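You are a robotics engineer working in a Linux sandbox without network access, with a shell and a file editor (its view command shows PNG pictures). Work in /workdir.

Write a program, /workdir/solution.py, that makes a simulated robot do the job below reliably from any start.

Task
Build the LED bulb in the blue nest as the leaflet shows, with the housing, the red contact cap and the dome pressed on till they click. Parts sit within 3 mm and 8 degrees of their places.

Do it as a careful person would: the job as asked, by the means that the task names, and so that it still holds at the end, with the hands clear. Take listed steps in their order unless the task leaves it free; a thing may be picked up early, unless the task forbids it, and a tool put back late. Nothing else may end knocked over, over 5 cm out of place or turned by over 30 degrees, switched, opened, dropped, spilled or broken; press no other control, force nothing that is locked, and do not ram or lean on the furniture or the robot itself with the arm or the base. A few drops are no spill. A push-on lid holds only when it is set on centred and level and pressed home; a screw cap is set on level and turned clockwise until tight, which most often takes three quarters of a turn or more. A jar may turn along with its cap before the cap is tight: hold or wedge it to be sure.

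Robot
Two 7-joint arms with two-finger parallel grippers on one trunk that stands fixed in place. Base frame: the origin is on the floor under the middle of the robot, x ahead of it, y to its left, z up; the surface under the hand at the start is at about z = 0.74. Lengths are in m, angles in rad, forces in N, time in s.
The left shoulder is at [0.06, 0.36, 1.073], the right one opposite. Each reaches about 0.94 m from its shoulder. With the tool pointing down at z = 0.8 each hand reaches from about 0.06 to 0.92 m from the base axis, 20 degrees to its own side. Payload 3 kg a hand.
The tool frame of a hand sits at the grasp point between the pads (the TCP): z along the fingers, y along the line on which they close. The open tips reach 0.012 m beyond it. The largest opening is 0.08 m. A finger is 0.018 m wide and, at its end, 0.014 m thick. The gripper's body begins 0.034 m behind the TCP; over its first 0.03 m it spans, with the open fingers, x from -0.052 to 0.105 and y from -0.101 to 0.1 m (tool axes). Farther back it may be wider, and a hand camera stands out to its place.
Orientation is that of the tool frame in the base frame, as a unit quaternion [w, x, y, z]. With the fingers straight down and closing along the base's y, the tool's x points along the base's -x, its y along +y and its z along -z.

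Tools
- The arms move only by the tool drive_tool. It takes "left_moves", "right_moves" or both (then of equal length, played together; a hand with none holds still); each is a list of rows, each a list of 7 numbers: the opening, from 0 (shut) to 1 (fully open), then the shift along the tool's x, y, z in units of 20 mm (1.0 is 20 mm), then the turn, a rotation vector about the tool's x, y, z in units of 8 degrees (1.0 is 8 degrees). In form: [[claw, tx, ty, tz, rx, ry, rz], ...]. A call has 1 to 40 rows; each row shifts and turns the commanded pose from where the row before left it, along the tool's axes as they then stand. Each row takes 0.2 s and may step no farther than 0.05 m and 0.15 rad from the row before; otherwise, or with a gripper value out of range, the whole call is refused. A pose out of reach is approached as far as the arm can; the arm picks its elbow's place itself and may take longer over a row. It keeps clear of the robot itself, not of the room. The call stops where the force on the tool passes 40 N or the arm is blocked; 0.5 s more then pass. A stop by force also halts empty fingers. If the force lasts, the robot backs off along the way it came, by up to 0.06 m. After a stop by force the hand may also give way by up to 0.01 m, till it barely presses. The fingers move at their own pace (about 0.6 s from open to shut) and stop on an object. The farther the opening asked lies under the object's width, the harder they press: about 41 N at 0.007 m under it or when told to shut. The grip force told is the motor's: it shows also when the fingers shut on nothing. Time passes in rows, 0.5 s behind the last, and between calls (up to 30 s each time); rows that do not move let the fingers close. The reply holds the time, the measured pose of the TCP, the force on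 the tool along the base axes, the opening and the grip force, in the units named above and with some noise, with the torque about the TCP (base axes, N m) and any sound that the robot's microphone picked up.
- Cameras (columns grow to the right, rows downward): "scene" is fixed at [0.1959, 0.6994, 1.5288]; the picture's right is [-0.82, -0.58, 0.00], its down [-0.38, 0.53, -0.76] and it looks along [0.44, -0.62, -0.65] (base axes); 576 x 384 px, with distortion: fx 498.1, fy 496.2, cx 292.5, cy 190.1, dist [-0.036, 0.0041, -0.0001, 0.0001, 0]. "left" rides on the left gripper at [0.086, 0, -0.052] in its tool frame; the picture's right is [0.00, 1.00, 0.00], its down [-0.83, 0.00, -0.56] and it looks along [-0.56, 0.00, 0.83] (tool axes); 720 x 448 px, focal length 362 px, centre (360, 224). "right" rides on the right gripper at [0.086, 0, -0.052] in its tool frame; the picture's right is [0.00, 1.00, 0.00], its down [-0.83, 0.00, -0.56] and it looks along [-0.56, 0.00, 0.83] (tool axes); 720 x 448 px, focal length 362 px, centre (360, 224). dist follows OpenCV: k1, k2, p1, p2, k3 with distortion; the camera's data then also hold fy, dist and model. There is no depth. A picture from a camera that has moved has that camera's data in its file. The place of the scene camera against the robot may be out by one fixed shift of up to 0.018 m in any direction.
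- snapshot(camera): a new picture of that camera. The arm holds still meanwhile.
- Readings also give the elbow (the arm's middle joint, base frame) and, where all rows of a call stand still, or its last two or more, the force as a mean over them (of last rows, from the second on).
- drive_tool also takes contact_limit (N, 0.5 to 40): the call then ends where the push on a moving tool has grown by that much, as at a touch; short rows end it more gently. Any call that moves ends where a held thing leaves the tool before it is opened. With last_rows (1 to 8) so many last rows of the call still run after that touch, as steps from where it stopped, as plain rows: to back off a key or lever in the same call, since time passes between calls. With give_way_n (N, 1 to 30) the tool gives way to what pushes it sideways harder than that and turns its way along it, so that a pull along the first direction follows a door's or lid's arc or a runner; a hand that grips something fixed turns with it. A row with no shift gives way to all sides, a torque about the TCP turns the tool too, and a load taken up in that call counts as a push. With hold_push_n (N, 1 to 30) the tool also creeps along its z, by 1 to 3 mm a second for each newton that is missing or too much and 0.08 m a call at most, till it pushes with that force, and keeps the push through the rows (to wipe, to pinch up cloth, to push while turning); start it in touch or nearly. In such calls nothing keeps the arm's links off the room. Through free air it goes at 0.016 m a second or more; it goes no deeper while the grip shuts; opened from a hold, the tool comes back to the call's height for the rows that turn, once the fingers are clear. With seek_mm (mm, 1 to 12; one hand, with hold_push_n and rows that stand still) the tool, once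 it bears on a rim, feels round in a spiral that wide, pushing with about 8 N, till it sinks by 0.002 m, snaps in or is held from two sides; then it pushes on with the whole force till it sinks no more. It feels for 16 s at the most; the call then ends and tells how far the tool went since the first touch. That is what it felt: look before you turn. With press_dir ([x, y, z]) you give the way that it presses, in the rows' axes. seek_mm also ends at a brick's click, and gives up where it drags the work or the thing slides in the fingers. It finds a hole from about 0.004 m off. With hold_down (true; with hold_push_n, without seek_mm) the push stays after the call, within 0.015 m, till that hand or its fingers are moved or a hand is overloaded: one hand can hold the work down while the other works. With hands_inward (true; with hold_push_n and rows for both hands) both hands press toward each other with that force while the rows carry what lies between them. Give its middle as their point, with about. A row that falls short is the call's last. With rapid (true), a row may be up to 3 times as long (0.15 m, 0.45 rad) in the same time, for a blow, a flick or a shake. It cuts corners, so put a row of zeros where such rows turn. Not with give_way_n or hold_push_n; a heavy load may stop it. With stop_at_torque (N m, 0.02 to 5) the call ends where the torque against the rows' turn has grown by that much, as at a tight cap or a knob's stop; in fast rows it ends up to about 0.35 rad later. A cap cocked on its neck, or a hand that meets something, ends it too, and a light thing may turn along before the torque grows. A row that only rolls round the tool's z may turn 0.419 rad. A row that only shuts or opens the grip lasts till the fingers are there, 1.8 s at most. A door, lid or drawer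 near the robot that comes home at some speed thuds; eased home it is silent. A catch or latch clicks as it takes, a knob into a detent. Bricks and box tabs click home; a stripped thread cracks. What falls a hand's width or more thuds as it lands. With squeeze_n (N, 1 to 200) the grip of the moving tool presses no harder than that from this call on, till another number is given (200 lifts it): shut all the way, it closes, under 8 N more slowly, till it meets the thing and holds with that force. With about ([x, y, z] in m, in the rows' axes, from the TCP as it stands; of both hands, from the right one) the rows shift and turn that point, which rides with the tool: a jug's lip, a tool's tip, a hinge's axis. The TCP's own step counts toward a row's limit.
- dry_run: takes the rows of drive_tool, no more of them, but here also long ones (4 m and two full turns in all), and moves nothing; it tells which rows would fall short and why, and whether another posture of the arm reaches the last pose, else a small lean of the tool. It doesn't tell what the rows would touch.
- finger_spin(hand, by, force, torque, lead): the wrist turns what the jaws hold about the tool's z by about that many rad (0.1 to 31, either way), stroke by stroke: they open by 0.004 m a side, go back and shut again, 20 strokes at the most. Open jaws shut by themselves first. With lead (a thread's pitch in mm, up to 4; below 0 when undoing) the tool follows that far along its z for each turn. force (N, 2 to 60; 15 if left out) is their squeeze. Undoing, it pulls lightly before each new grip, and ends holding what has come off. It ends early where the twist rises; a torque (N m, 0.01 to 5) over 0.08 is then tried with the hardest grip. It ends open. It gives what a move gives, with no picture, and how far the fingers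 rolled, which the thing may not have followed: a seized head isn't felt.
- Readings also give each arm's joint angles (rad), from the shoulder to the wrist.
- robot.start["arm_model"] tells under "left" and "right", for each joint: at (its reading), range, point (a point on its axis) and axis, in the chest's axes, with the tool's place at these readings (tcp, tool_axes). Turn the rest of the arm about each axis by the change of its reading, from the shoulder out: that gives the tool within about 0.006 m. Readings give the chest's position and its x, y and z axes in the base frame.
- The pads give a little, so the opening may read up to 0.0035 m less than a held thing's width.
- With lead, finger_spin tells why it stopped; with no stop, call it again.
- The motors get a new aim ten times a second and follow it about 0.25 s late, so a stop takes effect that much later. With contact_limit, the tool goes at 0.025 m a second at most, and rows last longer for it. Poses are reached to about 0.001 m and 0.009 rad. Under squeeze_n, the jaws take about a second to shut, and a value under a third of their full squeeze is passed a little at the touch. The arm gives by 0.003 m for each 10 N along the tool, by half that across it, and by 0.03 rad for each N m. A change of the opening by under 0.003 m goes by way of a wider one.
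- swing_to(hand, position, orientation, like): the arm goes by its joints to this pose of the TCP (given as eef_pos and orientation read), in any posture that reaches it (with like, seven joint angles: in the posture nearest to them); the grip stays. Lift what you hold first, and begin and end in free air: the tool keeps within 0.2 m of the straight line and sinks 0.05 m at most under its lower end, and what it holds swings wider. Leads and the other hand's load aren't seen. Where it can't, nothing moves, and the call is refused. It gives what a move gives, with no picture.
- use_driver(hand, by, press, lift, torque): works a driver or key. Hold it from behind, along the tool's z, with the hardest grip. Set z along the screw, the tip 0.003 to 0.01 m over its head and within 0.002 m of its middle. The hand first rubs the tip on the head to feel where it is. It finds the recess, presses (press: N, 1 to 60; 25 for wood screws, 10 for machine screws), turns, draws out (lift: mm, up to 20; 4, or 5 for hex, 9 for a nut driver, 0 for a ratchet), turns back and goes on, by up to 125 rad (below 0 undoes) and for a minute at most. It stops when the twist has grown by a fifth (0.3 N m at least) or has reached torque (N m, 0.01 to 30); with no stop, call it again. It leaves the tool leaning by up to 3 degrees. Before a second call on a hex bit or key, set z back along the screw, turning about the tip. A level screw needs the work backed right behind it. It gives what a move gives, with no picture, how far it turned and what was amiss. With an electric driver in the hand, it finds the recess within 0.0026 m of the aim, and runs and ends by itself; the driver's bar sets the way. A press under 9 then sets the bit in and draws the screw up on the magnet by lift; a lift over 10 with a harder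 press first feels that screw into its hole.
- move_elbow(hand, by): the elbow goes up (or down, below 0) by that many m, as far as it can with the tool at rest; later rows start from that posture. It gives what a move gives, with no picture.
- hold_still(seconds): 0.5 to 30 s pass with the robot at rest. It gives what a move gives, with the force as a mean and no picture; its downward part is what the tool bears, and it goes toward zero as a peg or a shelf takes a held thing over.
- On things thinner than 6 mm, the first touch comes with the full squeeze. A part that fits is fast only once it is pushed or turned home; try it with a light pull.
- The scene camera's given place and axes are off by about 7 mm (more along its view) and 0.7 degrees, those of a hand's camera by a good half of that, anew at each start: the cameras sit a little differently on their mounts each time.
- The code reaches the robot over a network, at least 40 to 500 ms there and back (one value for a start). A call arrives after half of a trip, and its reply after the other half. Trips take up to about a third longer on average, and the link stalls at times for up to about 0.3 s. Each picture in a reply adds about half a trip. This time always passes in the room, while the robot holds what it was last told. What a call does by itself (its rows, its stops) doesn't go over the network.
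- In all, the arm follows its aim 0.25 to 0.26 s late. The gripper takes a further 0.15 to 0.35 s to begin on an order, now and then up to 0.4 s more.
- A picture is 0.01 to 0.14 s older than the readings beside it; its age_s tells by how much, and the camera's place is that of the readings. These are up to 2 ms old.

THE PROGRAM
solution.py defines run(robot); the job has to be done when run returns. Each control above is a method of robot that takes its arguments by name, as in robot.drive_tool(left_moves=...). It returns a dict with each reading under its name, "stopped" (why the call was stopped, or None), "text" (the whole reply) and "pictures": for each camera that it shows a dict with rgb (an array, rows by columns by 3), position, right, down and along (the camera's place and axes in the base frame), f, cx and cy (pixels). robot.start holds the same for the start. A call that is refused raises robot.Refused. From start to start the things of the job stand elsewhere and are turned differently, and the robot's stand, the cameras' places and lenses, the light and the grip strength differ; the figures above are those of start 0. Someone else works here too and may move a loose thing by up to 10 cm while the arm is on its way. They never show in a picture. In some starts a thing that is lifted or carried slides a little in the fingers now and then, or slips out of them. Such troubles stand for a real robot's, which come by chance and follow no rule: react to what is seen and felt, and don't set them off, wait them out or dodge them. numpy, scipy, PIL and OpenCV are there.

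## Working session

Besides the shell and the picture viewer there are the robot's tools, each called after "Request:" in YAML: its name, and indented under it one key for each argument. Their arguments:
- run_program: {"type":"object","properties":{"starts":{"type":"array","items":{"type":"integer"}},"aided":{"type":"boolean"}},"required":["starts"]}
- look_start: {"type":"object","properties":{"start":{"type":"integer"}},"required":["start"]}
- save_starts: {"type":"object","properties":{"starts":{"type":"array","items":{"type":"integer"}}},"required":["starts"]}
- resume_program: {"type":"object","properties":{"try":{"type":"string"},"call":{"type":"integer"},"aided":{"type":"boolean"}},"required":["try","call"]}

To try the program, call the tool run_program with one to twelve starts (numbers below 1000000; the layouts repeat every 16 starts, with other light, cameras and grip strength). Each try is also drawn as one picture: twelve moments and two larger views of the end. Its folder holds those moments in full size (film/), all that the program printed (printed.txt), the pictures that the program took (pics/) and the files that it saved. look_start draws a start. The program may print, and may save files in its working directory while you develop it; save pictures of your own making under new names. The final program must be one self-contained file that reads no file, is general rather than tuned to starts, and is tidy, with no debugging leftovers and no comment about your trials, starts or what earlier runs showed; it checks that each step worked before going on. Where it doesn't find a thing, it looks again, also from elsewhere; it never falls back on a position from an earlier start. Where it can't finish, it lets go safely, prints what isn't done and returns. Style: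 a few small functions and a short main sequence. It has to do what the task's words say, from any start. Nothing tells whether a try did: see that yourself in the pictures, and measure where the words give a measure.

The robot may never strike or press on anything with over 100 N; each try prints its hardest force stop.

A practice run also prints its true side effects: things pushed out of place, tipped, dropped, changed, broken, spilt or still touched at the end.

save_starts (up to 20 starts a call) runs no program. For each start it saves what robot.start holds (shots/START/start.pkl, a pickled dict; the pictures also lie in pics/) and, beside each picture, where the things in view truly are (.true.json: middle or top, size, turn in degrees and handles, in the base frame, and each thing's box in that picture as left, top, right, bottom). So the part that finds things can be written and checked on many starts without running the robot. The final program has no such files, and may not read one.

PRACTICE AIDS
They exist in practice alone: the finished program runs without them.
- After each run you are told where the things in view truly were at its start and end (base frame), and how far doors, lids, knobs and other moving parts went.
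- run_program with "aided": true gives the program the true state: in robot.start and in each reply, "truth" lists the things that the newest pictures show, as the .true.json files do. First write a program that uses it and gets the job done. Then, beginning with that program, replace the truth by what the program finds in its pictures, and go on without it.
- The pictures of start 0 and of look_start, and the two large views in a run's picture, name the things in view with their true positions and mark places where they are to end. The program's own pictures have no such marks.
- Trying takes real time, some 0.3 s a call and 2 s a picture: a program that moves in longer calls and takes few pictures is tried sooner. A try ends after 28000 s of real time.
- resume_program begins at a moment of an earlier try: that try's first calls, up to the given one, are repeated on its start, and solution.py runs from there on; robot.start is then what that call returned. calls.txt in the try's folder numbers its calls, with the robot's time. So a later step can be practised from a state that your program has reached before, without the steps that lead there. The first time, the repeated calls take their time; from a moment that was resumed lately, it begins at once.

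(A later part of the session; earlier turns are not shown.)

```bash
cd /workdir && ls && wc -l src/*.py && cat src/a_base.py
```

```text
build.sh
dev
pics
runs
shots
solution.py
src
src_016
src_018
src_021
src_024
start0
tmp
  579 src/a_base.py
  152 src/b_floor.py
  550 src/c_bench.py
 1281 total
"""Builds the LED bulb in the blue nest, in the leaflet's order.

The nest and all parts are bodies of revolution. They are located by fitting their outlines to the
edges in the hand cameras' pictures, after both cameras have been calibrated on the nest. Poses are
4 x 4 matrices; a part's frame has its origin at its foot and z along its axis.
"""
import re
from collections import namedtuple
from functools import cached_property, lru_cache
from itertools import cycle, product

import cv2
import numpy as np
from numpy.linalg import inv, norm
from scipy.spatial.transform import Rotation

MM, DEG = 1e-3, np.pi / 180
UP = np.array([0.0, 0.0, 1.0])
TABLE = 0.7403
SHOULDER = np.array([0.06, 0.36, 1.073])


class Trouble(Exception):
    """An attempt did not work out."""


# ---------------------------------------------------------------------------------------- frames

def shift(x=0.0, y=0.0, z=0.0):
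    pose = np.eye(4)
    pose[:3, 3] = x, y, z
    return pose


def turn(x=0.0, y=0.0, z=0.0):
    pose = np.eye(4)
    pose[:3, :3] = Rotation.from_rotvec([x, y, z]).as_matrix()
    return pose


def apply(pose, points):
    return np.asarray(points) @ pose[:3, :3].T + pose[:3, 3]


def rotation_vector(start, end):
    """The turn from start to end, in start's axes."""
    return Rotation.from_matrix(start[:3, :3].T @ end[:3, :3]).as_rotvec()


def between(start, end, share):
    pose = start @ turn(*rotation_vector(start, end) * share)
    pose[:3, 3] += (end[:3, 3] - start[:3, 3]) * share
    return pose


def standing(point, axis=UP):
    """The frame at point whose z is axis and whose y is level."""
    return shift(*point) @ turn(z=np.arctan2(axis[1], axis[0])) @ turn(y=np.arccos(np.clip(axis[2], -1, 1)))


def tilt(pose):
    return np.arccos(np.clip(pose[2, 2], -1, 1))


def grid(*axes):
    return np.stack(np.meshgrid(*axes, indexing="ij"), -1).reshape(-1, len(axes))


DOWN = turn(y=np.pi)
CAMERA_MOUNT = shift(0.086, 0, -0.052) @ turn(y=-34 * DEG) @ turn(z=90 * DEG)


# ----------------------------------------------------------------------------------------- parts

class Part:
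    """A body of revolution; lengths are given in mm.

    profile: (radius, height) corners, counter-clockwise; a third entry marks a visible crease.
    seat: height of its foot over the table in the finished bulb.
    mouth: height of its foot over the table when it first meets the part it goes on.
    holds: the height at which the pads bear, how far the fingertips go past it and the width there; the best first.
    goes_on, lines_up_with: the parts on whose axes it is entered and brought home.
    """

    def __init__(self, name, profile, seat=0, mouth=0, holds=(), goes_on=None, lines_up_with=None,
                 clicks=False, tint=None):
        self.name, self.clicks, self.tint = name, clicks, tint
        self.goes_on, self.lines_up_with = goes_on, lines_up_with
        self.profile = np.array([corner[:2] for corner in profile]) * MM
        self.creases = np.array([len(corner) > 2 for corner in profile])
        self.seat, self.mouth, self.holds = seat * MM, mouth * MM, np.array(holds) * MM
        self.radius, self.height = self.profile.max(0)
        self.middle = UP * self.height / 2

    @cached_property
    def surface(self):
        """Points all over the part."""
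        ends = zip(self.profile, np.roll(self.profile, -1, 0))
        rings = np.vstack([np.linspace(a, b, 1 + int(norm(b - a) / 0.005), endpoint=False) for a, b in ends])
        return np.vstack([ring_points(r, z, circle(max(r, MM), 0.004)) for r, z in rings])

    @cached_property
    def lying(self):
        """The directions of its axis in which it can lie on its side."""
        hull = cv2.convexHull(np.float32(self.profile))[:, 0]
        sides = [side / norm(side) for side in np.roll(hull, -1, 0) - hull if side[1] > MM and norm(side) > 7.1 * MM]
        return np.vstack([ring_points(dz, dr, circle(dz, 10 * DEG)) for dr, dz in sides])


def circle(radius, spacing):
    """Angles that divide a circle into arcs about that long."""
    return np.linspace(0, 2 * np.pi, 2 * int(np.pi * radius / spacing + 1), endpoint=False)


def ring_points(r, z, angle):
    return np.stack(np.broadcast_arrays(r * np.cos(angle), r * np.sin(angle), z), -1)


C = "crease"
NEST = Part("nest", [(0, 10), (24, 10, C), (24, 30, C), (23, 31, C), (15, 31, C), (13.5, 29.5, C), (13.5, 21),
                     (5, 14), (0, 14)])
SHELL = Part("screw shell", [(0, 0), (4.5, 0), (4.9, 2.3), (12, 7.2), (13.1, 9.7), (13, 22.6), (13.1, 26, C),
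                             (11.7, 26, C), (11.7, 9), (0, 9)],
             14, 24, [(22.5, 4, 26), (24.5, 2.5, 26), (14, 5, 26)], NEST, NEST)
HOUSING = Part("housing", [(0, 0), (10.4, 0), (11.5, 1.3), (11.5, 9), (13.5, 9), (14.4, 14.3), (17.2, 21.2),
                           (21.9, 27.6), (26.6, 34.2), (26.6, 42.2, C), (24.9, 42.2), (24.9, 47), (24.3, 48.2),
                           (22.9, 48.2, C), (22.9, 42.2), (19, 42.2, C), (9.5, 18), (9.5, 2), (0, 2)],
               31, 40, [(38, 9, 53), (38, 4, 53), (4.5, 3.5, 23)], SHELL, NEST, clicks=True)
DRIVER = Part("driver", [(0, 0), (8, 0), (9.2, 1.5), (9.2, 22.4, C), (4.2, 22.4), (4.2, 66.2), (2.9, 68),
                         (0, 68)],
              33, 52, [(58, 9, 8.4), (58, 2.5, 8.4), (14, 4, 18.4)], HOUSING, HOUSING, tint="yellow")
SINK = Part("heat sink", [(8.8, 0, C), (21.1, 0, C), (22, 0.9, C), (22.1, 13, C), (7, 13, C), (7, 15.6), (5.8, 17),
                          (4.7, 17, C), (4.7, 6)],
            73, 101, [(8, 4, 44), (10.5, 3, 44), (11.5, 2.5, 44)], DRIVER, HOUSING)
BOARD = Part("diode board", [(7.3, 0, C), (21, 0), (21, 1.6, C), (10, 1.6, C), (10, 8.9, C), (7.3, 8.9, C)],
             86, 90, [(6, 3, 20), (7.5, 2.5, 20), (0.8, 6, 42)], SINK, SINK)
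CAP = Part("contact cap", [(0, 7), (4.3, 7), (4.3, 1), (5.3, 0, C), (9, 0, C), (9, 10, C), (8, 11, C), (0, 11)],
           95, 101, [(6.5, 4, 18), (8, 2.5, 18), (2.5, 2, 18)], BOARD, BOARD, clicks=True, tint="red")
DOME = Part("dome", [(0, 39.5), (18, 32), (25.2, 14), (25.2, 0, C), (26.8, 0, C), (27.4, 7)]
            + [(27.6 * np.cos(a), 14.3 + 27.4 * np.sin(a)) for a in np.linspace(0, np.pi / 2, 9)],
            73, 79, [(14.3, 12.5, 55), (14.3, 5, 55)], HOUSING, NEST, clicks=True)
STEPS = (SHELL, HOUSING, DRIVER, SINK, BOARD, CAP, DOME)


@lru_cache(None)
def section(part, stack):
    """Where the part, and the stack that it sits in, is solid: cells of 0.1 mm by height (+ 0.1 m) and radius."""
    solid = np.zeros((2400, 300), np.uint8)
    for other in {part, *stack}:
        corners = (other.profile + [0, other.seat - part.seat + 0.1]) * 1e4
        cv2.fillPoly(solid, [corners.round().astype(np.int32)], 1)
    return cv2.erode(solid, np.ones((3, 3), np.uint8), borderValue=1) > 0


@lru_cache(4096)
def outline_from(part, stack, distance, elevation, spacing):
    """Points and tangents of the creases and silhouettes that show from an eye in the part's x-z plane."""
    eye = np.array([distance * np.cos(elevation), 0, distance * np.sin(elevation) + part.height / 2])
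    sides = np.roll(part.profile, -1, 0) - part.profile
    points, tangents = [], []
    for (r, z), crease, before, (dr, dz) in zip(part.profile, part.creases, np.roll(sides, 1, 0), sides):
        if r > MM:
            angle = circle(r, spacing)
            out, above = eye[0] * np.cos(angle) - r, eye[2] - z
            brow = (out * dz - above * dr) * (out * before[1] - above * before[0]) < 0
            angle = angle[crease | (brow & (before[0] * dz > before[1] * dr))]
            points.append(ring_points(r, z, angle))
            tangents.append(ring_points(1, 0, angle + np.pi / 2))
        grazing = dz * r + dr * (eye[2] - z)
        if dz > 0 and abs(grazing) < dz * eye[0]:
            count = round(np.hypot(dr, dz) / spacing)
            along = (np.arange(count) + 0.5) / max(count, 1)
            for angle in np.arccos(grazing / (dz * eye[0])) * np.array([1, -1]):
                points.append(ring_points(r + along * dr, z + along * dz, angle))
                tangents.append(ring_points(dr + 0 * along, dz, angle) / np.hypot(dr, dz))
    points, tangents = np.vstack(points), np.vstack(tangents)
    sight = (eye - points) / norm(eye - points, axis=1)[:, None]
    rays = points[:, None] + sight[:, None] * np.arange(0.7 * MM, 0.07, 0.6 * MM)[:, None]
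    rows = np.clip((rays[..., 2] + 0.1) * 1e4 + 0.5, 0, 2399).astype(int)
    columns = np.clip(np.hypot(rays[..., 0], rays[..., 1]) * 1e4 + 0.5, 0, 299).astype(int)
    shows = ~section(part, stack)[rows, columns].any(1)
    return points[shows], tangents[shows]


def outline(part, eye, stack=(), spacing=1.2 * MM):
    """The same for an eye anywhere in the part's frame; wide spacings take rounder viewpoints."""
    x, y, z = eye - part.middle
    step = spacing / MM * 1.2 * DEG
    distance = 1.25 ** round(np.log(norm([x, y, z])) / np.log(1.25))
    elevation = round(np.arctan2(z, np.hypot(x, y)) / step) * step
    points, tangents = outline_from(part, stack, distance, elevation, spacing)
    heading = turn(z=np.arctan2(y, x))
    return apply(heading, points), apply(heading, tangents)


# ------------------------------------------------------------------------------------------ hand

def hand_boxes(opening, closing_to=None):
    """The hand as boxes in the tool frame: rows of x from, x to, |y| from, |y| to, z from, z to."""
    outer = opening / 2
    inner = outer if closing_to is None else closing_to / 2
    return np.array([(-0.009, 0.009, inner, outer + 0.014, -0.008, 0.012),            # fingertips
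                     (-0.0105, 0.0105, inner + 0.007, outer + 0.020, -0.017, -0.008),  # fingers
                     (-0.0105, 0.0105, inner + 0.012, outer + 0.027, -0.036, -0.017),
                     (-0.026, 0.026, -1, 0.102, -0.10, -0.030),                        # body
                     (-0.054, 0.0, -1, 0.020, -0.10, -0.046),
                     (0.0, 0.120, -1, 0.020, -0.10, -0.040),                           # camera
                     (-0.070, 0.070, -1, 0.100, -0.16, -0.100)])                       # wrist


@lru_cache(None)
def hand_points(opening):
    """Points all over the front and back of the hand's boxes."""
    half = np.vstack([grid(*(np.linspace(a, b, 2 + int((b - a) / 0.02)) for a, b in ((x0, x1), (max(y0, 0), y1))), z)
                      for x0, x1, y0, y1, *z in hand_boxes(opening)])
    return np.vstack([half, half * [1, -1, 1]])


def clearance(tool, points, boxes):
    """The least sideways room, up to 6 mm, between the points and the hand as it comes in along its z."""
    x, y, z = apply(inv(tool), points).T
    x0, x1, y0, y1, _, front = boxes.T[..., None]
    gaps = np.max([x0 - x, x - x1, y0 - abs(y), abs(y) - y1], axis=0)
    return gaps[z < front + 0.6 * MM].min(initial=6 * MM)


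def sunk(part, held):
    """How far the fingertips are past the near end of a part that has this pose in the tool frame."""
    return 0.012 - apply(held, part.surface)[:, 2].min()


class Arm:
    """One arm with its gripper and camera.

    aim is the pose that would bring the tool to where it was last sent; load is the part in the
    fingers, held its pose in the tool frame and width its width between the pads.
    """

    def __init__(self, robot, side):
        self.robot, self.side = robot, side
        self.sign = 1 if side == "left" else -1
        self.shoulder = SHOULDER * [1, self.sign, 1]
        self.parking = shift(0.47, 0.44 * self.sign, 1.05) @ turn(z=-45 * DEG * self.sign) @ turn(y=-10 * DEG) @ DOWN
        self.mount, self.claw, self.clicked = CAMERA_MOUNT, 1.0, False
        self.read(robot.start)
        self.aim = self.pose
        self.load = self.held = self.width = None

    def read(self, reply):
        w, x, y, z = reply[f"{self.side}_orientation"]
        self.pose = shift(*reply[f"{self.side}_eef_pos"]) @ turn(*Rotation.from_quat([x, y, z, w]).as_rotvec())
        self.opening, self.force = reply[f"{self.side}_grip_width"], np.array(reply[f"{self.side}_force"])
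        for sound in re.findall("snap|click|pop", " ".join(re.findall("(?m)^heard.*", reply["text"]))):
            self.clicked = sound != "pop"

    def bearing(self, point):
        return np.arctan2(*(point - self.shoulder)[1::-1])

    def twist(self, tool):
        """How far the hand is turned from facing away from the shoulder; the wrist goes farther inward than outward."""
        yaw = np.arctan2(-tool[1, 0] - tool[0, 1], tool[1, 1] - tool[0, 0]) - self.bearing(tool[:3, 3])
        return (yaw + (180 + 45 * self.sign) * DEG) % (2 * np.pi) - (180 + 45 * self.sign) * DEG

    def strain(self, tool):
        """How awkward a tool pose is for this arm: about 0 when easy, infinite when out of reach."""
        x, y, z = apply(inv(tool), self.shoulder)
        stretch, twist = np.hypot(np.hypot(x, y) - 0.088, z + 0.207), self.twist(tool)
        if stretch > 0.712 or not -195 * DEG < twist * self.sign < 110 * DEG:
            return np.inf
        return twist ** 2 + 100 * max(0, stretch - 0.67) + 20 * max(0, -self.sign * tool[1, 3])

    def coordinates(self, tool):
        """A tool pose as its place, its lean about x and y, and its heading within the wrist's range."""
        heading = self.bearing(tool[:3, 3]) + self.twist(tool)
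        return np.r_[tool[:3, 3], rotation_vector(np.eye(4), tool @ DOWN @ turn(z=-heading))[:2], heading]

    def way(self, start, goal, step, sweep):
        """Poses from start to goal, at most step and sweep apart."""
        a, b = self.coordinates(start), self.coordinates(goal)
        count = int(max(norm(b[:3] - a[:3]) / step, (norm(b[3:5] - a[3:5]) + abs(b[5] - a[5])) / sweep)) + 1
        return [shift(*c[:3]) @ turn(*c[3:5]) @ turn(z=c[5]) @ DOWN for c in np.linspace(a, b, count + 1)]

    def rows(self, path, sweep=0.14):
        """Rows for a path of (pose, longest step) legs."""
        poses = [self.aim]
        for goal, step in path:
            poses += self.way(poses[-1], goal, step, sweep)[1:]
        return [[self.claw, *((inv(a) @ b)[:3, 3] / 0.02).tolist(), *(rotation_vector(a, b) / (8 * DEG)).tolist()]
                for a, b in zip(poses, poses[1:])]

    def reaches(self, *poses):
        rows = self.rows([(pose, 0.2) for pose in poses], sweep=0.5)
        return "every row is in reach" in self.robot.dry_run(**{f"{self.side}_moves": rows[:40]})["text"]

    def drive(self, rows, **options):
        """Plays the rows; returns why they were stopped, if they were."""
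        reply = self.robot.drive_tool(**{f"{self.side}_moves": rows}, **options)
        self.read(reply)
        self.aim = self.pose
        if self.load and self.opening < self.width - 0.005:
            part, self.load = self.load, None
            raise Trouble(f"the {part.name} has slipped out of the fingers")
        return reply["stopped"]

    def follow(self, *path, **options):
        """Drives along the path; tells whether it got through without a stop."""
        rows, stopped = self.rows(path), None
        while rows and not stopped:
            rows, stopped = rows[40:], self.drive(rows[:40], **options)
        goal = path[-1][0]
        miss = max(norm((self.pose - goal)[:3, 3]), 0.15 * norm(rotation_vector(self.pose, goal)))
        if not stopped and miss < 0.006:
            self.aim = between(goal, self.pose, 0.5)
        return not stopped and miss < 0.013

    def seek(self):
        """Feels round on a rim for the place where the load sinks in."""
        self.drive([[self.claw, 0, 0, 0, 0, 0, 0]] * 2, hold_push_n=8, seek_mm=3, press_dir=(-self.pose[2, :3]).tolist())

    def steer(self, goal):
        """Feels its way to a pose close by, till the tool stands on it to within the joints' resolution."""
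        for _ in range(3):
            if not self.follow((goal, 4 * MM), contact_limit=5) or norm((self.pose - goal)[:2, 3]) < 0.6 * MM:
                break

    def set_opening(self, width):
        self.claw = float(np.clip(width / 0.08, 0, 1))
        self.read(self.robot.drive_tool(**{f"{self.side}_moves": [[self.claw, 0, 0, 0, 0, 0, 0]]}))

    def let_go(self, gap):
        """Opens by that much a side and backs off till the fingers are clear of the load."""
        depth, self.load = sunk(self.load, self.held), None
        self.set_opening(self.width + 2 * gap)
        self.follow((self.aim @ shift(z=-depth - 0.005), 0.005))

    def raise_elbow(self):
        self.read(self.robot.move_elbow(hand=self.side, by=0.1))
        self.aim = self.pose

    def rest(self):
        self.read(self.robot.hold_still(seconds=0.5))

    def look(self):
        self.rest()
        return View(self, self.robot.snapshot(camera=self.side)["pictures"][self.side])


# -------------------------------------------------------------------------------------- pictures

class View:
    """A hand camera's picture and where it was taken."""

    def __init__(self, arm, picture):
        self.arm, self.tool, self.opening = arm, arm.pose, arm.opening
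        self.image = cv2.GaussianBlur(picture["rgb"].astype(np.float32), (0, 0), 0.7)
        self.focal, self.centre = picture["f"], np.array([picture["cx"], picture["cy"]]) - 0.5

    @property
    def camera(self):
        return self.tool @ self.arm.mount

    def project(self, points):
        """Pixels of points that are given in the camera's frame."""
        return points[..., :2] / np.maximum(points[..., 2:], 0.01) * self.focal + self.centre

    def pixels(self, points):
        return self.project(apply(inv(self.camera), points))

    def cells(self, pixels):
        """Rows and columns of pixels; those outside the picture land on its rim."""
        return tuple(np.clip(pixels[..., 1 - i] + 0.5, 0, self.image.shape[i] - 1).astype(int) for i in (0, 1))

    def sample(self, layer, points):
        """A layer's values at these points, and whether the points are in sight."""
        cells = self.cells(self.pixels(points))
        return layer[cells], self.unblocked[cells]

    @cached_property
    def unblocked(self):
        """The pixels that lie off the picture's rim and well clear of the fingers."""
        free = np.zeros(self.image.shape[:2], np.uint8)
        free[3:-3, 3:-3] = 1
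        for box in hand_boxes(self.opening)[:3] + np.array([-1, 1, -1, 1, -1, 1]) * 0.005:
            for side in (1, -1):
                corners = apply(inv(self.arm.mount), grid(box[:2], side * box[2:4], box[4:]))
                cv2.fillConvexPoly(free, cv2.convexHull(self.project(corners).astype(np.int32)), 0)
        return free > 0

    @cached_property
    def colours(self):
        r, g, b = np.moveaxis(self.image, 2, 0)
        return {"mat": (r < 0.74 * g) & (b < g), "blue": (b > 1.15 * g) & (b > 1.25 * r + 3),
                "red": (r > 1.45 * g) & (g < 1.5 * b + 10), "yellow": (r > 0.85 * g) & (b < 0.6 * g)}

    @cached_property
    def evidence(self):
        """Per edge direction and pixel: above 0 near such an edge, below 0 elsewhere."""
        gx, gy = (cv2.Sobel(self.image, -1, *order) / 8 for order in ((1, 0), (0, 1)))
        tensor = (gx * gx - gy * gy + 2j * gx * gy).sum(2)
        size, angle = np.sqrt(abs(tensor)), np.angle(tensor) / 2
        v, u = np.indices(size.shape, np.float32)
        ahead, behind = (cv2.remap(size, u + s * np.cos(angle), v + s * np.sin(angle), cv2.INTER_LINEAR)
                         for s in (1, -1))
        edge = edge_weight(size) * (size >= np.maximum(ahead, behind))
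        slack = 1.3 * MM * self.focal / (self.camera[2, 3] - TABLE)
        disc = cv2.getStructuringElement(cv2.MORPH_ELLIPSE, (2 * round(slack) + 1,) * 2)
        layers = []
        for direction in np.arange(8) * np.pi / 8:
            layer = (edge * np.clip(3 * np.cos(2 * (angle - direction)) - 1.6, 0, 1)).astype(np.float32)
            layers.append((cv2.GaussianBlur(cv2.dilate(layer, disc), (0, 0), 0.6 * slack) - 0.3) * self.unblocked)
        return (np.array(layers) * 127).astype(np.int8)

    def votes(self, part, pose, shifts, stack):
        """The evidence for the part at this pose, after each of the shifts."""
        placed = inv(self.camera) @ pose
        points, _, normals = self.outline(part, placed, stack, 2.5 * MM)
        moved = apply(placed, points) + (shifts @ self.camera[:3, :3])[:, None]
        directions = np.round(np.arctan2(normals[:, 1], normals[:, 0]) * 8 / np.pi).astype(int) % 8
        return self.evidence[(directions, *self.cells(self.project(moved)))].sum(1)

    def outline(self, part, placed, stack=(), spacing=1.2 * MM):
        """Points of a part's outline that the fingers don't hide, with their pixels and the normals there.

        placed is the part's pose in the camera's frame.
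        """
        points, tangents = outline(part, inv(placed)[:3, 3], stack, spacing)
        pixels = self.project(apply(placed, points))
        along = self.project(apply(placed, points + 1e-4 * tangents)) - pixels
        normals = along[:, ::-1] * [-1, 1] / (norm(along, axis=1)[:, None] + 1e-12)
        keep = (pixels > 4).all(1) & (pixels < np.array(self.image.shape[1::-1]) - 5).all(1)
        keep &= ~self.behind_fingers(apply(self.arm.mount @ placed, points))
        return points[keep], pixels[keep], normals[keep]

    def behind_fingers(self, points):
        """For points in the tool frame."""
        eye = self.arm.mount[:3, 3]
        mirror = np.where(points[:, 1:2] < 0, [1, -1, 1], 1)
        boxes = hand_boxes(self.opening)[:3, None] + np.array([-1, 1, -1, 1, -1, 1]) * MM
        eye, sight = eye * mirror, (points - eye) * mirror + 1e-12
        low, high = (boxes[..., 0::2] - eye) / sight, (boxes[..., 1::2] - eye) / sight
        enter, leave = np.minimum(low, high).max(2), np.maximum(low, high).min(2)
        return ((enter < leave) & (enter < 1)).any(0)

    def nearest_edges(self, pixels, normals, reach):
        """How far along each normal an edge of that direction lies, and how clear it is (0 to 1)."""
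        offsets = np.arange(-reach - 1, reach + 1.01, 0.25)
        line = pixels[:, None] + offsets[:, None] * normals[:, None]
        along = normals[:, None, ::-1] * [1, -1]
        strips = [cv2.remap(self.image, (line + side * along).astype(np.float32), None, cv2.INTER_CUBIC)
                  for side in (-1, 0, 1)]
        middle = sum(strips) / 3
        across = norm(middle[:, 4:] - middle[:, :-4], axis=2)
        slant = norm(strips[2] - strips[0], axis=2)[:, 3:-3] / 2
        before, here, after = across[:, :-2], across[:, 1:-1], across[:, 2:]
        offsets = offsets[3:-3]
        peaks = (here >= before) & (here > after) & (slant < 0.5 * here)
        merit = peaks * np.sqrt(here) * np.exp(-(offsets / reach) ** 2)
        best = np.arange(len(pixels)), merit.argmax(1)
        bend = np.minimum(before[best] - 2 * here[best] + after[best], -1e-6)
        fine = np.clip((before[best] - after[best]) / bend / 8, -0.25, 0.25)
        return offsets[best[1]] + fine, edge_weight(here[best]) * peaks[best]


def edge_weight(contrast):
    return np.clip((contrast - 3) / 7, 0, 1)


# --------------------------------------------------------------------------------------- fitting

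def least_squares(residuals, x, spread, scale, rounds=2):
    """Robust Gauss-Newton steps from x; spread tells how far from 0 each unknown may be expected."""
    for _ in range(rounds):
        error = residuals(x)
        slopes = np.array([(residuals(x + 1e-6 * unit) - error) / 1e-6 for unit in np.eye(len(x))])
        weights = 1 / (1 + (error / scale) ** 2)
        prior = 4 / np.square(spread)
        x = x - np.linalg.solve(slopes * weights @ slopes.T + np.diag(prior), slopes @ (weights * error) + prior * x)
    return x


def fit_edges(part, views, placed, x, spread, reaches, stack=()):
    """Adjusts x till the part, at placed(x, view) in each camera's frame, lies on the pictures' edges.

    reaches tells, round by round, how far from the outline (in m) edges are looked for.
    """
    for reach in reaches:
        matches = []
        for view in views:
            pose = placed(x, view)
            points, pixels, normals = view.outline(part, pose, stack)
            if len(points):
                span = max(1.5, reach * view.focal / norm(pose[:3, 3]))
                offsets, weights = view.nearest_edges(pixels, normals, span)
                matches.append((view, points, normals, (pixels * normals).sum(1) + offsets, weights, span))
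        if matches:
            scale = np.concatenate([np.full(len(m[1]), m[5] / 3) for m in matches])
            x = least_squares(lambda x: np.concatenate(
                [weights * ((view.project(apply(placed(x, view), points)) * normals).sum(1) - target)
                 for view, points, normals, target, weights, _ in matches]), x, spread, scale)
    return x


def refine(part, pose, views, stack=(), spread=(0.02, 0.02, 0.02, 0.5, 0.5), restarts=3):
    """The pose near the given one that fits the pictures best; nudged restarts get it off neighbouring edges."""
    middle = shift(*part.middle)

    def moved(x):
        return pose @ middle @ shift(*x[:3]) @ turn(*x[3:]) @ inv(middle)

    def fit(x, reaches):
        x = fit_edges(part, views, lambda x, view: inv(view.camera) @ moved(x), x, spread, np.array(reaches) * MM, stack)
        return merit(part, moved(x), views, stack) - np.sum((x / spread) ** 2), x

    best, x = fit(np.zeros(5), (2.5, 2, 1.4, 0.9, 0.5))
    for _ in range(restarts):
        nudges = np.vstack([np.eye(5)[:3], -np.eye(5)[:3]]) * 1.8 * MM
        score, other = max((fit(x + nudge, (1.5, 1.2, 0.8, 0.5)) for nudge in nudges), key=lambda entry: entry[0])
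        if score < best + 2:
            break
        best, x = score, other
    return moved(x)


def support(part, pose, views, stack=()):
    """For each point of the part's outlines in these views: how well an edge bears it out (0 to 1)."""
    borne = [np.zeros(0)]
    for view in views:
        points, pixels, normals = view.outline(part, inv(view.camera) @ pose, stack)
        if len(points):
            offsets, weights = view.nearest_edges(pixels, normals, 1.5)
            borne.append(weights * np.exp(-(offsets / 1.2) ** 4))
    return np.concatenate(borne)


def merit(part, pose, views, stack=()):
    return (support(part, pose, views, stack) - 0.45).sum()


def match(part, pose, views, stack=()):
    """The share of the outline that the pictures bear out."""
    borne = support(part, pose, views, stack)
    return borne.sum() / max(len(borne), 30)


def likeness(part, pose, views):
    """The match, marked down if the part's colour is missing."""
    if part.tint:
        shown, seen = np.hstack([view.sample(view.colours[part.tint], apply(pose, part.surface)) for view in views])
        if (shown & seen).sum() < 0.15 * seen.sum():
            return match(part, pose, views) - 0.3
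    return match(part, pose, views)


def search(part, views, spots, axes, stack=()):
    """The best pose of the part that has one of these axes, and its lowest point level with one of these spots."""
    _, tiles = np.unique(np.floor(spots[:, :2] / 0.045), axis=0, return_inverse=True)
    found = []
    for tile in range(tiles.max() + 1):
        near = spots[tiles == tile]
        middle = near.mean(0)
        seeing = [view for view in views if view.sample(view.unblocked, near)[1].any()]
        for axis in axes:
            pose = shift(*middle) @ resting(part, axis)
            votes = sum((view.votes(part, pose, near - middle, stack) for view in seeing), np.zeros(len(near)))
            found.append((votes.max(), shift(*near[votes.argmax()] - middle) @ pose))
    poses = [refine(part, pose, views, stack, restarts=0) for _, pose in sorted(found, key=lambda entry: -entry[0])[:8]]
    return refine(part, max(poses, key=lambda pose: merit(part, pose, views, stack)), views, stack)


def resting(part, axis):
    """The pose with this axis that has the part's middle over the origin and its lowest point at height 0."""
    pose = standing([0, 0, 0], axis) @ shift(*-part.middle)
    return shift(z=-apply(pose, part.surface)[:, 2].min()) @ pose


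def directions(step):
    """Unit vectors all round, about step apart."""
    return np.vstack([ring_points(np.sin(lean), np.cos(lean), circle(np.sin(lean), step))
                      for lean in np.arange(0, np.pi + 0.01, step)])
```

```bash
cd /workdir && cat src/b_floor.py
```

```text
# ----------------------------------------------------------------------------- map of the table

CELL = 0.003
MAP_X, MAP_Y = np.arange(0.28, 1.16, CELL), np.arange(-0.70, 0.80, CELL)
CELLS = grid(MAP_X, MAP_Y)
BLOCKS = ((0.070, 0.100, 0.010), (0.070, 0.270, 0.008), (0.064, 0.210, 0.019))
SURVEY = ((0.46, 0.36), (0.68, 0.38), (0.66, 0.15), (0.46, 0.12))
CLOSE_UPS = ((-80, 0, 0.02, 0), (0, 15, -0.04, -0.08), (0, 15, -0.04, 0.08), (80, 0, 0.02, 0))


def cells_under(points):
    return tuple(np.clip((points[:, i] - axis[0]) / CELL + 0.5, 0, len(axis) - 1).astype(int)
                 for i, axis in enumerate((MAP_X, MAP_Y)))


def colour_map(views, colour, height):
    """For each cell at that height over the table, the share of the views that show the colour there."""
    points = np.c_[CELLS, np.full(len(CELLS), TABLE + height)]
    shown, seen = np.array([view.sample(view.colours[colour], points) for view in views]).swapaxes(0, 1)
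    share = np.where(seen.any(0), (shown & seen).sum(0) / np.maximum(seen.sum(0), 1), np.nan)
    return share.reshape(len(MAP_X), len(MAP_Y)).astype(np.float32)


def find_block(layer, depth, width, yaws, band=0.012):
    """The pose on the table of the rectangle with the most of the layer in it and the least around it."""
    half = int(np.hypot(depth, width) / 2 / CELL) + 6
    near = grid(*[np.arange(-half, half + 1) * CELL] * 2, [0])
    best = -np.inf, None
    for yaw in yaws:
        beyond = (abs(apply(turn(z=-yaw), near)[:, :2]) - [depth / 2, width / 2]).max(1)
        inside, around = np.clip(0.5 - beyond / CELL, 0, 1), np.clip(0.5 + (band - beyond) / CELL, 0, 1)
        kernel = inside / inside.sum() - (around - inside) / (around - inside).sum()
        score = cv2.filter2D(layer, -1, kernel.reshape(2 * half + 1, -1), borderType=cv2.BORDER_CONSTANT)
        if score.max() > best[0]:
            best = score.max(), shift(*CELLS[score.argmax()], TABLE) @ turn(z=yaw)
    return best


def find_nest(views):
    """The nest's rough pose: the blue block that both arms can reach."""
    reachable = np.hypot(CELLS[:, 0], abs(CELLS[:, 1]) + SHOULDER[1]) < 1.05
    blue = np.nan_to_num(colour_map(views, "blue", 0.02)) * reachable.reshape(len(MAP_X), -1)
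    score, nest = find_block(blue, 0.043, 0.043, [0])
    if score < 0.3:
        raise Trouble("the nest is not in sight")
    return nest


def calibrate(arm, views, nest):
    """Fits the camera's mount and the nest's place to views of the nest; returns the nest's pose."""
    def placed(x, view):
        return inv(view.tool @ CAMERA_MOUNT @ shift(*x[:3]) @ turn(*x[3:6])) @ shift(*x[6:]) @ nest

    near, middle, seen = np.arange(-0.021, 0.022, 0.002), UP * 0.025, {}
    for view in views:
        if view.sample(view.unblocked, apply(nest, NEST.surface))[1].mean() > 0.5:
            pose = search(NEST, [view], apply(nest, grid(near, near, [-0.008, -0.004, 0, 0.004, 0.008])), [UP])
            if match(NEST, pose, [view]) > 0.6:
                seen[view] = view.pixels(apply(pose, middle))
    spread = np.array([0.005] * 3 + [0.008] * 3 + [0.02, 0.02, 0.0005])
    if not all(view in seen for view in views[-len(CLOSE_UPS):]):
        raise Trouble("the nest is not clearly in sight")
    x = least_squares(lambda x: np.concatenate([view.project(apply(placed(x, view), middle)) - pixel
                                                for view, pixel in seen.items()]), np.zeros(9), spread, 4, rounds=5)
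    x = fit_edges(NEST, seen, placed, x, spread, np.array([2, 1.5, 1, 0.7, 0.5, 0.5]) * MM)
    arm.mount = CAMERA_MOUNT @ shift(*x[:3]) @ turn(*x[3:6])
    return shift(*x[6:]) @ nest


def viewing(point, yaw, pitch, distance):
    """The tool pose whose camera faces the point; pitch leans the view towards the horizontal."""
    return shift(*point) @ turn(z=yaw) @ turn(y=-pitch) @ DOWN @ shift(-0.086, 0, 0.052) @ shift(
        *-distance * CAMERA_MOUNT[:3, 2])


def grow(cells, by):
    return cv2.dilate(cells.astype(np.uint8), np.ones((2 * round(by / CELL) + 1,) * 2, np.uint8)) > 0


def covered_cells(views):
    """The cells of the mat that small or flat things cover, and those that bulky things cover."""
    mat = colour_map(views, "mat", 0) > 0.4
    _, patches, sizes, _ = cv2.connectedComponentsWithStats((~grow(~mat, 0.009)).astype(np.uint8))
    hull = cv2.convexHull(cv2.findNonZero(np.uint8(patches == 1 + sizes[1:, cv2.CC_STAT_AREA].argmax())))
    covered = np.maximum.accumulate(cv2.fillConvexPoly(np.zeros(mat.shape, np.uint8), hull, 1) > 0) & ~mat
    bulky = grow(~grow(~covered, 0.051), 0.054)
    return covered & ~bulky, bulky


def bulky_points(views, bulky):
    """Points on top of the bulky things: cards lean back from their front edge, the blue crate has upright walls."""
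    behind = np.zeros(bulky.shape)
    for row in range(1, len(behind)):
        behind[row] = (behind[row - 1] + CELL) * bulky[row]
    heights = np.clip(0.015 + 1.9 * behind, 0.11 * grow(colour_map(views, "blue", 0.04) > 0.5, 0.02), 0.28)
    return np.c_[CELLS, TABLE + heights.ravel()][(bulky & (np.indices(bulky.shape) % 3 == 0).all(0)).ravel()]


def block_heights(views, nest, covered):
    """The height over the table, cell by cell, of the nest's plate and the two parts holders."""
    heights = np.zeros(covered.shape)
    near_nest = norm(CELLS - nest[:2, 3], axis=1).reshape(covered.shape) < 0.075
    for (depth, width, height), where in zip(BLOCKS, (near_nest, True, True)):
        layer = np.nan_to_num(1 - colour_map(views, "mat", height)) * (grow(covered, 0.021) & (heights == 0) & where)
        score, pose = find_block(layer, depth, width, np.arange(-90, 90, 3) * DEG)
        offsets = abs((CELLS - pose[:2, 3]) @ pose[:2, :2]) - [depth / 2, width / 2]
        heights[(offsets < MM).all(1).reshape(covered.shape) & (score > 0.4)] = height
    return heights.ravel()


def winners(candidates, least):
    """Of (score, part, pose) candidates, the best for each part and place."""
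    found = {}
    for score, part, pose in sorted(candidates, key=lambda entry: -entry[0]):
        gaps = [norm(apply(pose, part.middle) - apply(found[other], other.middle)) for other in found]
        if score > least and part not in found and min(gaps, default=1) > 0.018:
            found[part] = pose
    return found


def likely_places(parts, covered, heights, nest):
    """Triples of part, axes and spots to look at: first standing, then lying, then leaning, at last on top of the nest."""
    free = grow(covered, CELL).ravel() & (norm(abs(CELLS) - SHOULDER[:2], axis=1) < 0.92)
    free &= norm(CELLS - nest[:2, 3], axis=1) > NEST.radius
    mat, blocks = (np.c_[CELLS, TABLE + heights][free & where] for where in (heights == 0, heights > 0))
    near = np.arange(-0.021, 0.022, CELL)
    pegs, on_top = blocks + 0.007 * UP, apply(nest, grid(near, near, np.arange(0.02, 0.105, 0.004)))
    for stage in zip(*([(part, [UP, -UP], mat), (part, [UP], np.vstack([blocks, pegs])),
                        (part, part.lying, np.vstack([mat, blocks])), (part, directions(18 * DEG), mat),
                        (part, directions(22.5 * DEG), blocks), (part, directions(22.5 * DEG), on_top)]
                       for part in parts)):
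        yield from stage


def find_parts(views, places, known, doubted):
    """The poses of the parts: where they were known to be, or else at one of their places.

    doubted lists pairs of a part and a pose at which a close look did not find it.
    """
    def rated(part, pose):
        doubts = sum(other is part and norm((pose - wrong)[:2, 3]) < 0.02 for other, wrong in doubted)
        return likeness(part, pose, views) - 0.08 * doubts, part, pose

    candidates = [rated(part, refine(part, pose, views, restarts=0)) for part, pose in known.items()]
    for part, axes, spots in places:
        for other, pose in winners(candidates, 0.8).items():
            spots = spots[norm((spots - apply(pose, other.middle))[:, :2], axis=1) > other.radius + CELL]
        if part not in winners(candidates, 0.7) and len(spots):
            candidates.append(rated(part, search(part, views, spots, axes)))
    return winners(candidates, 0.55)
```

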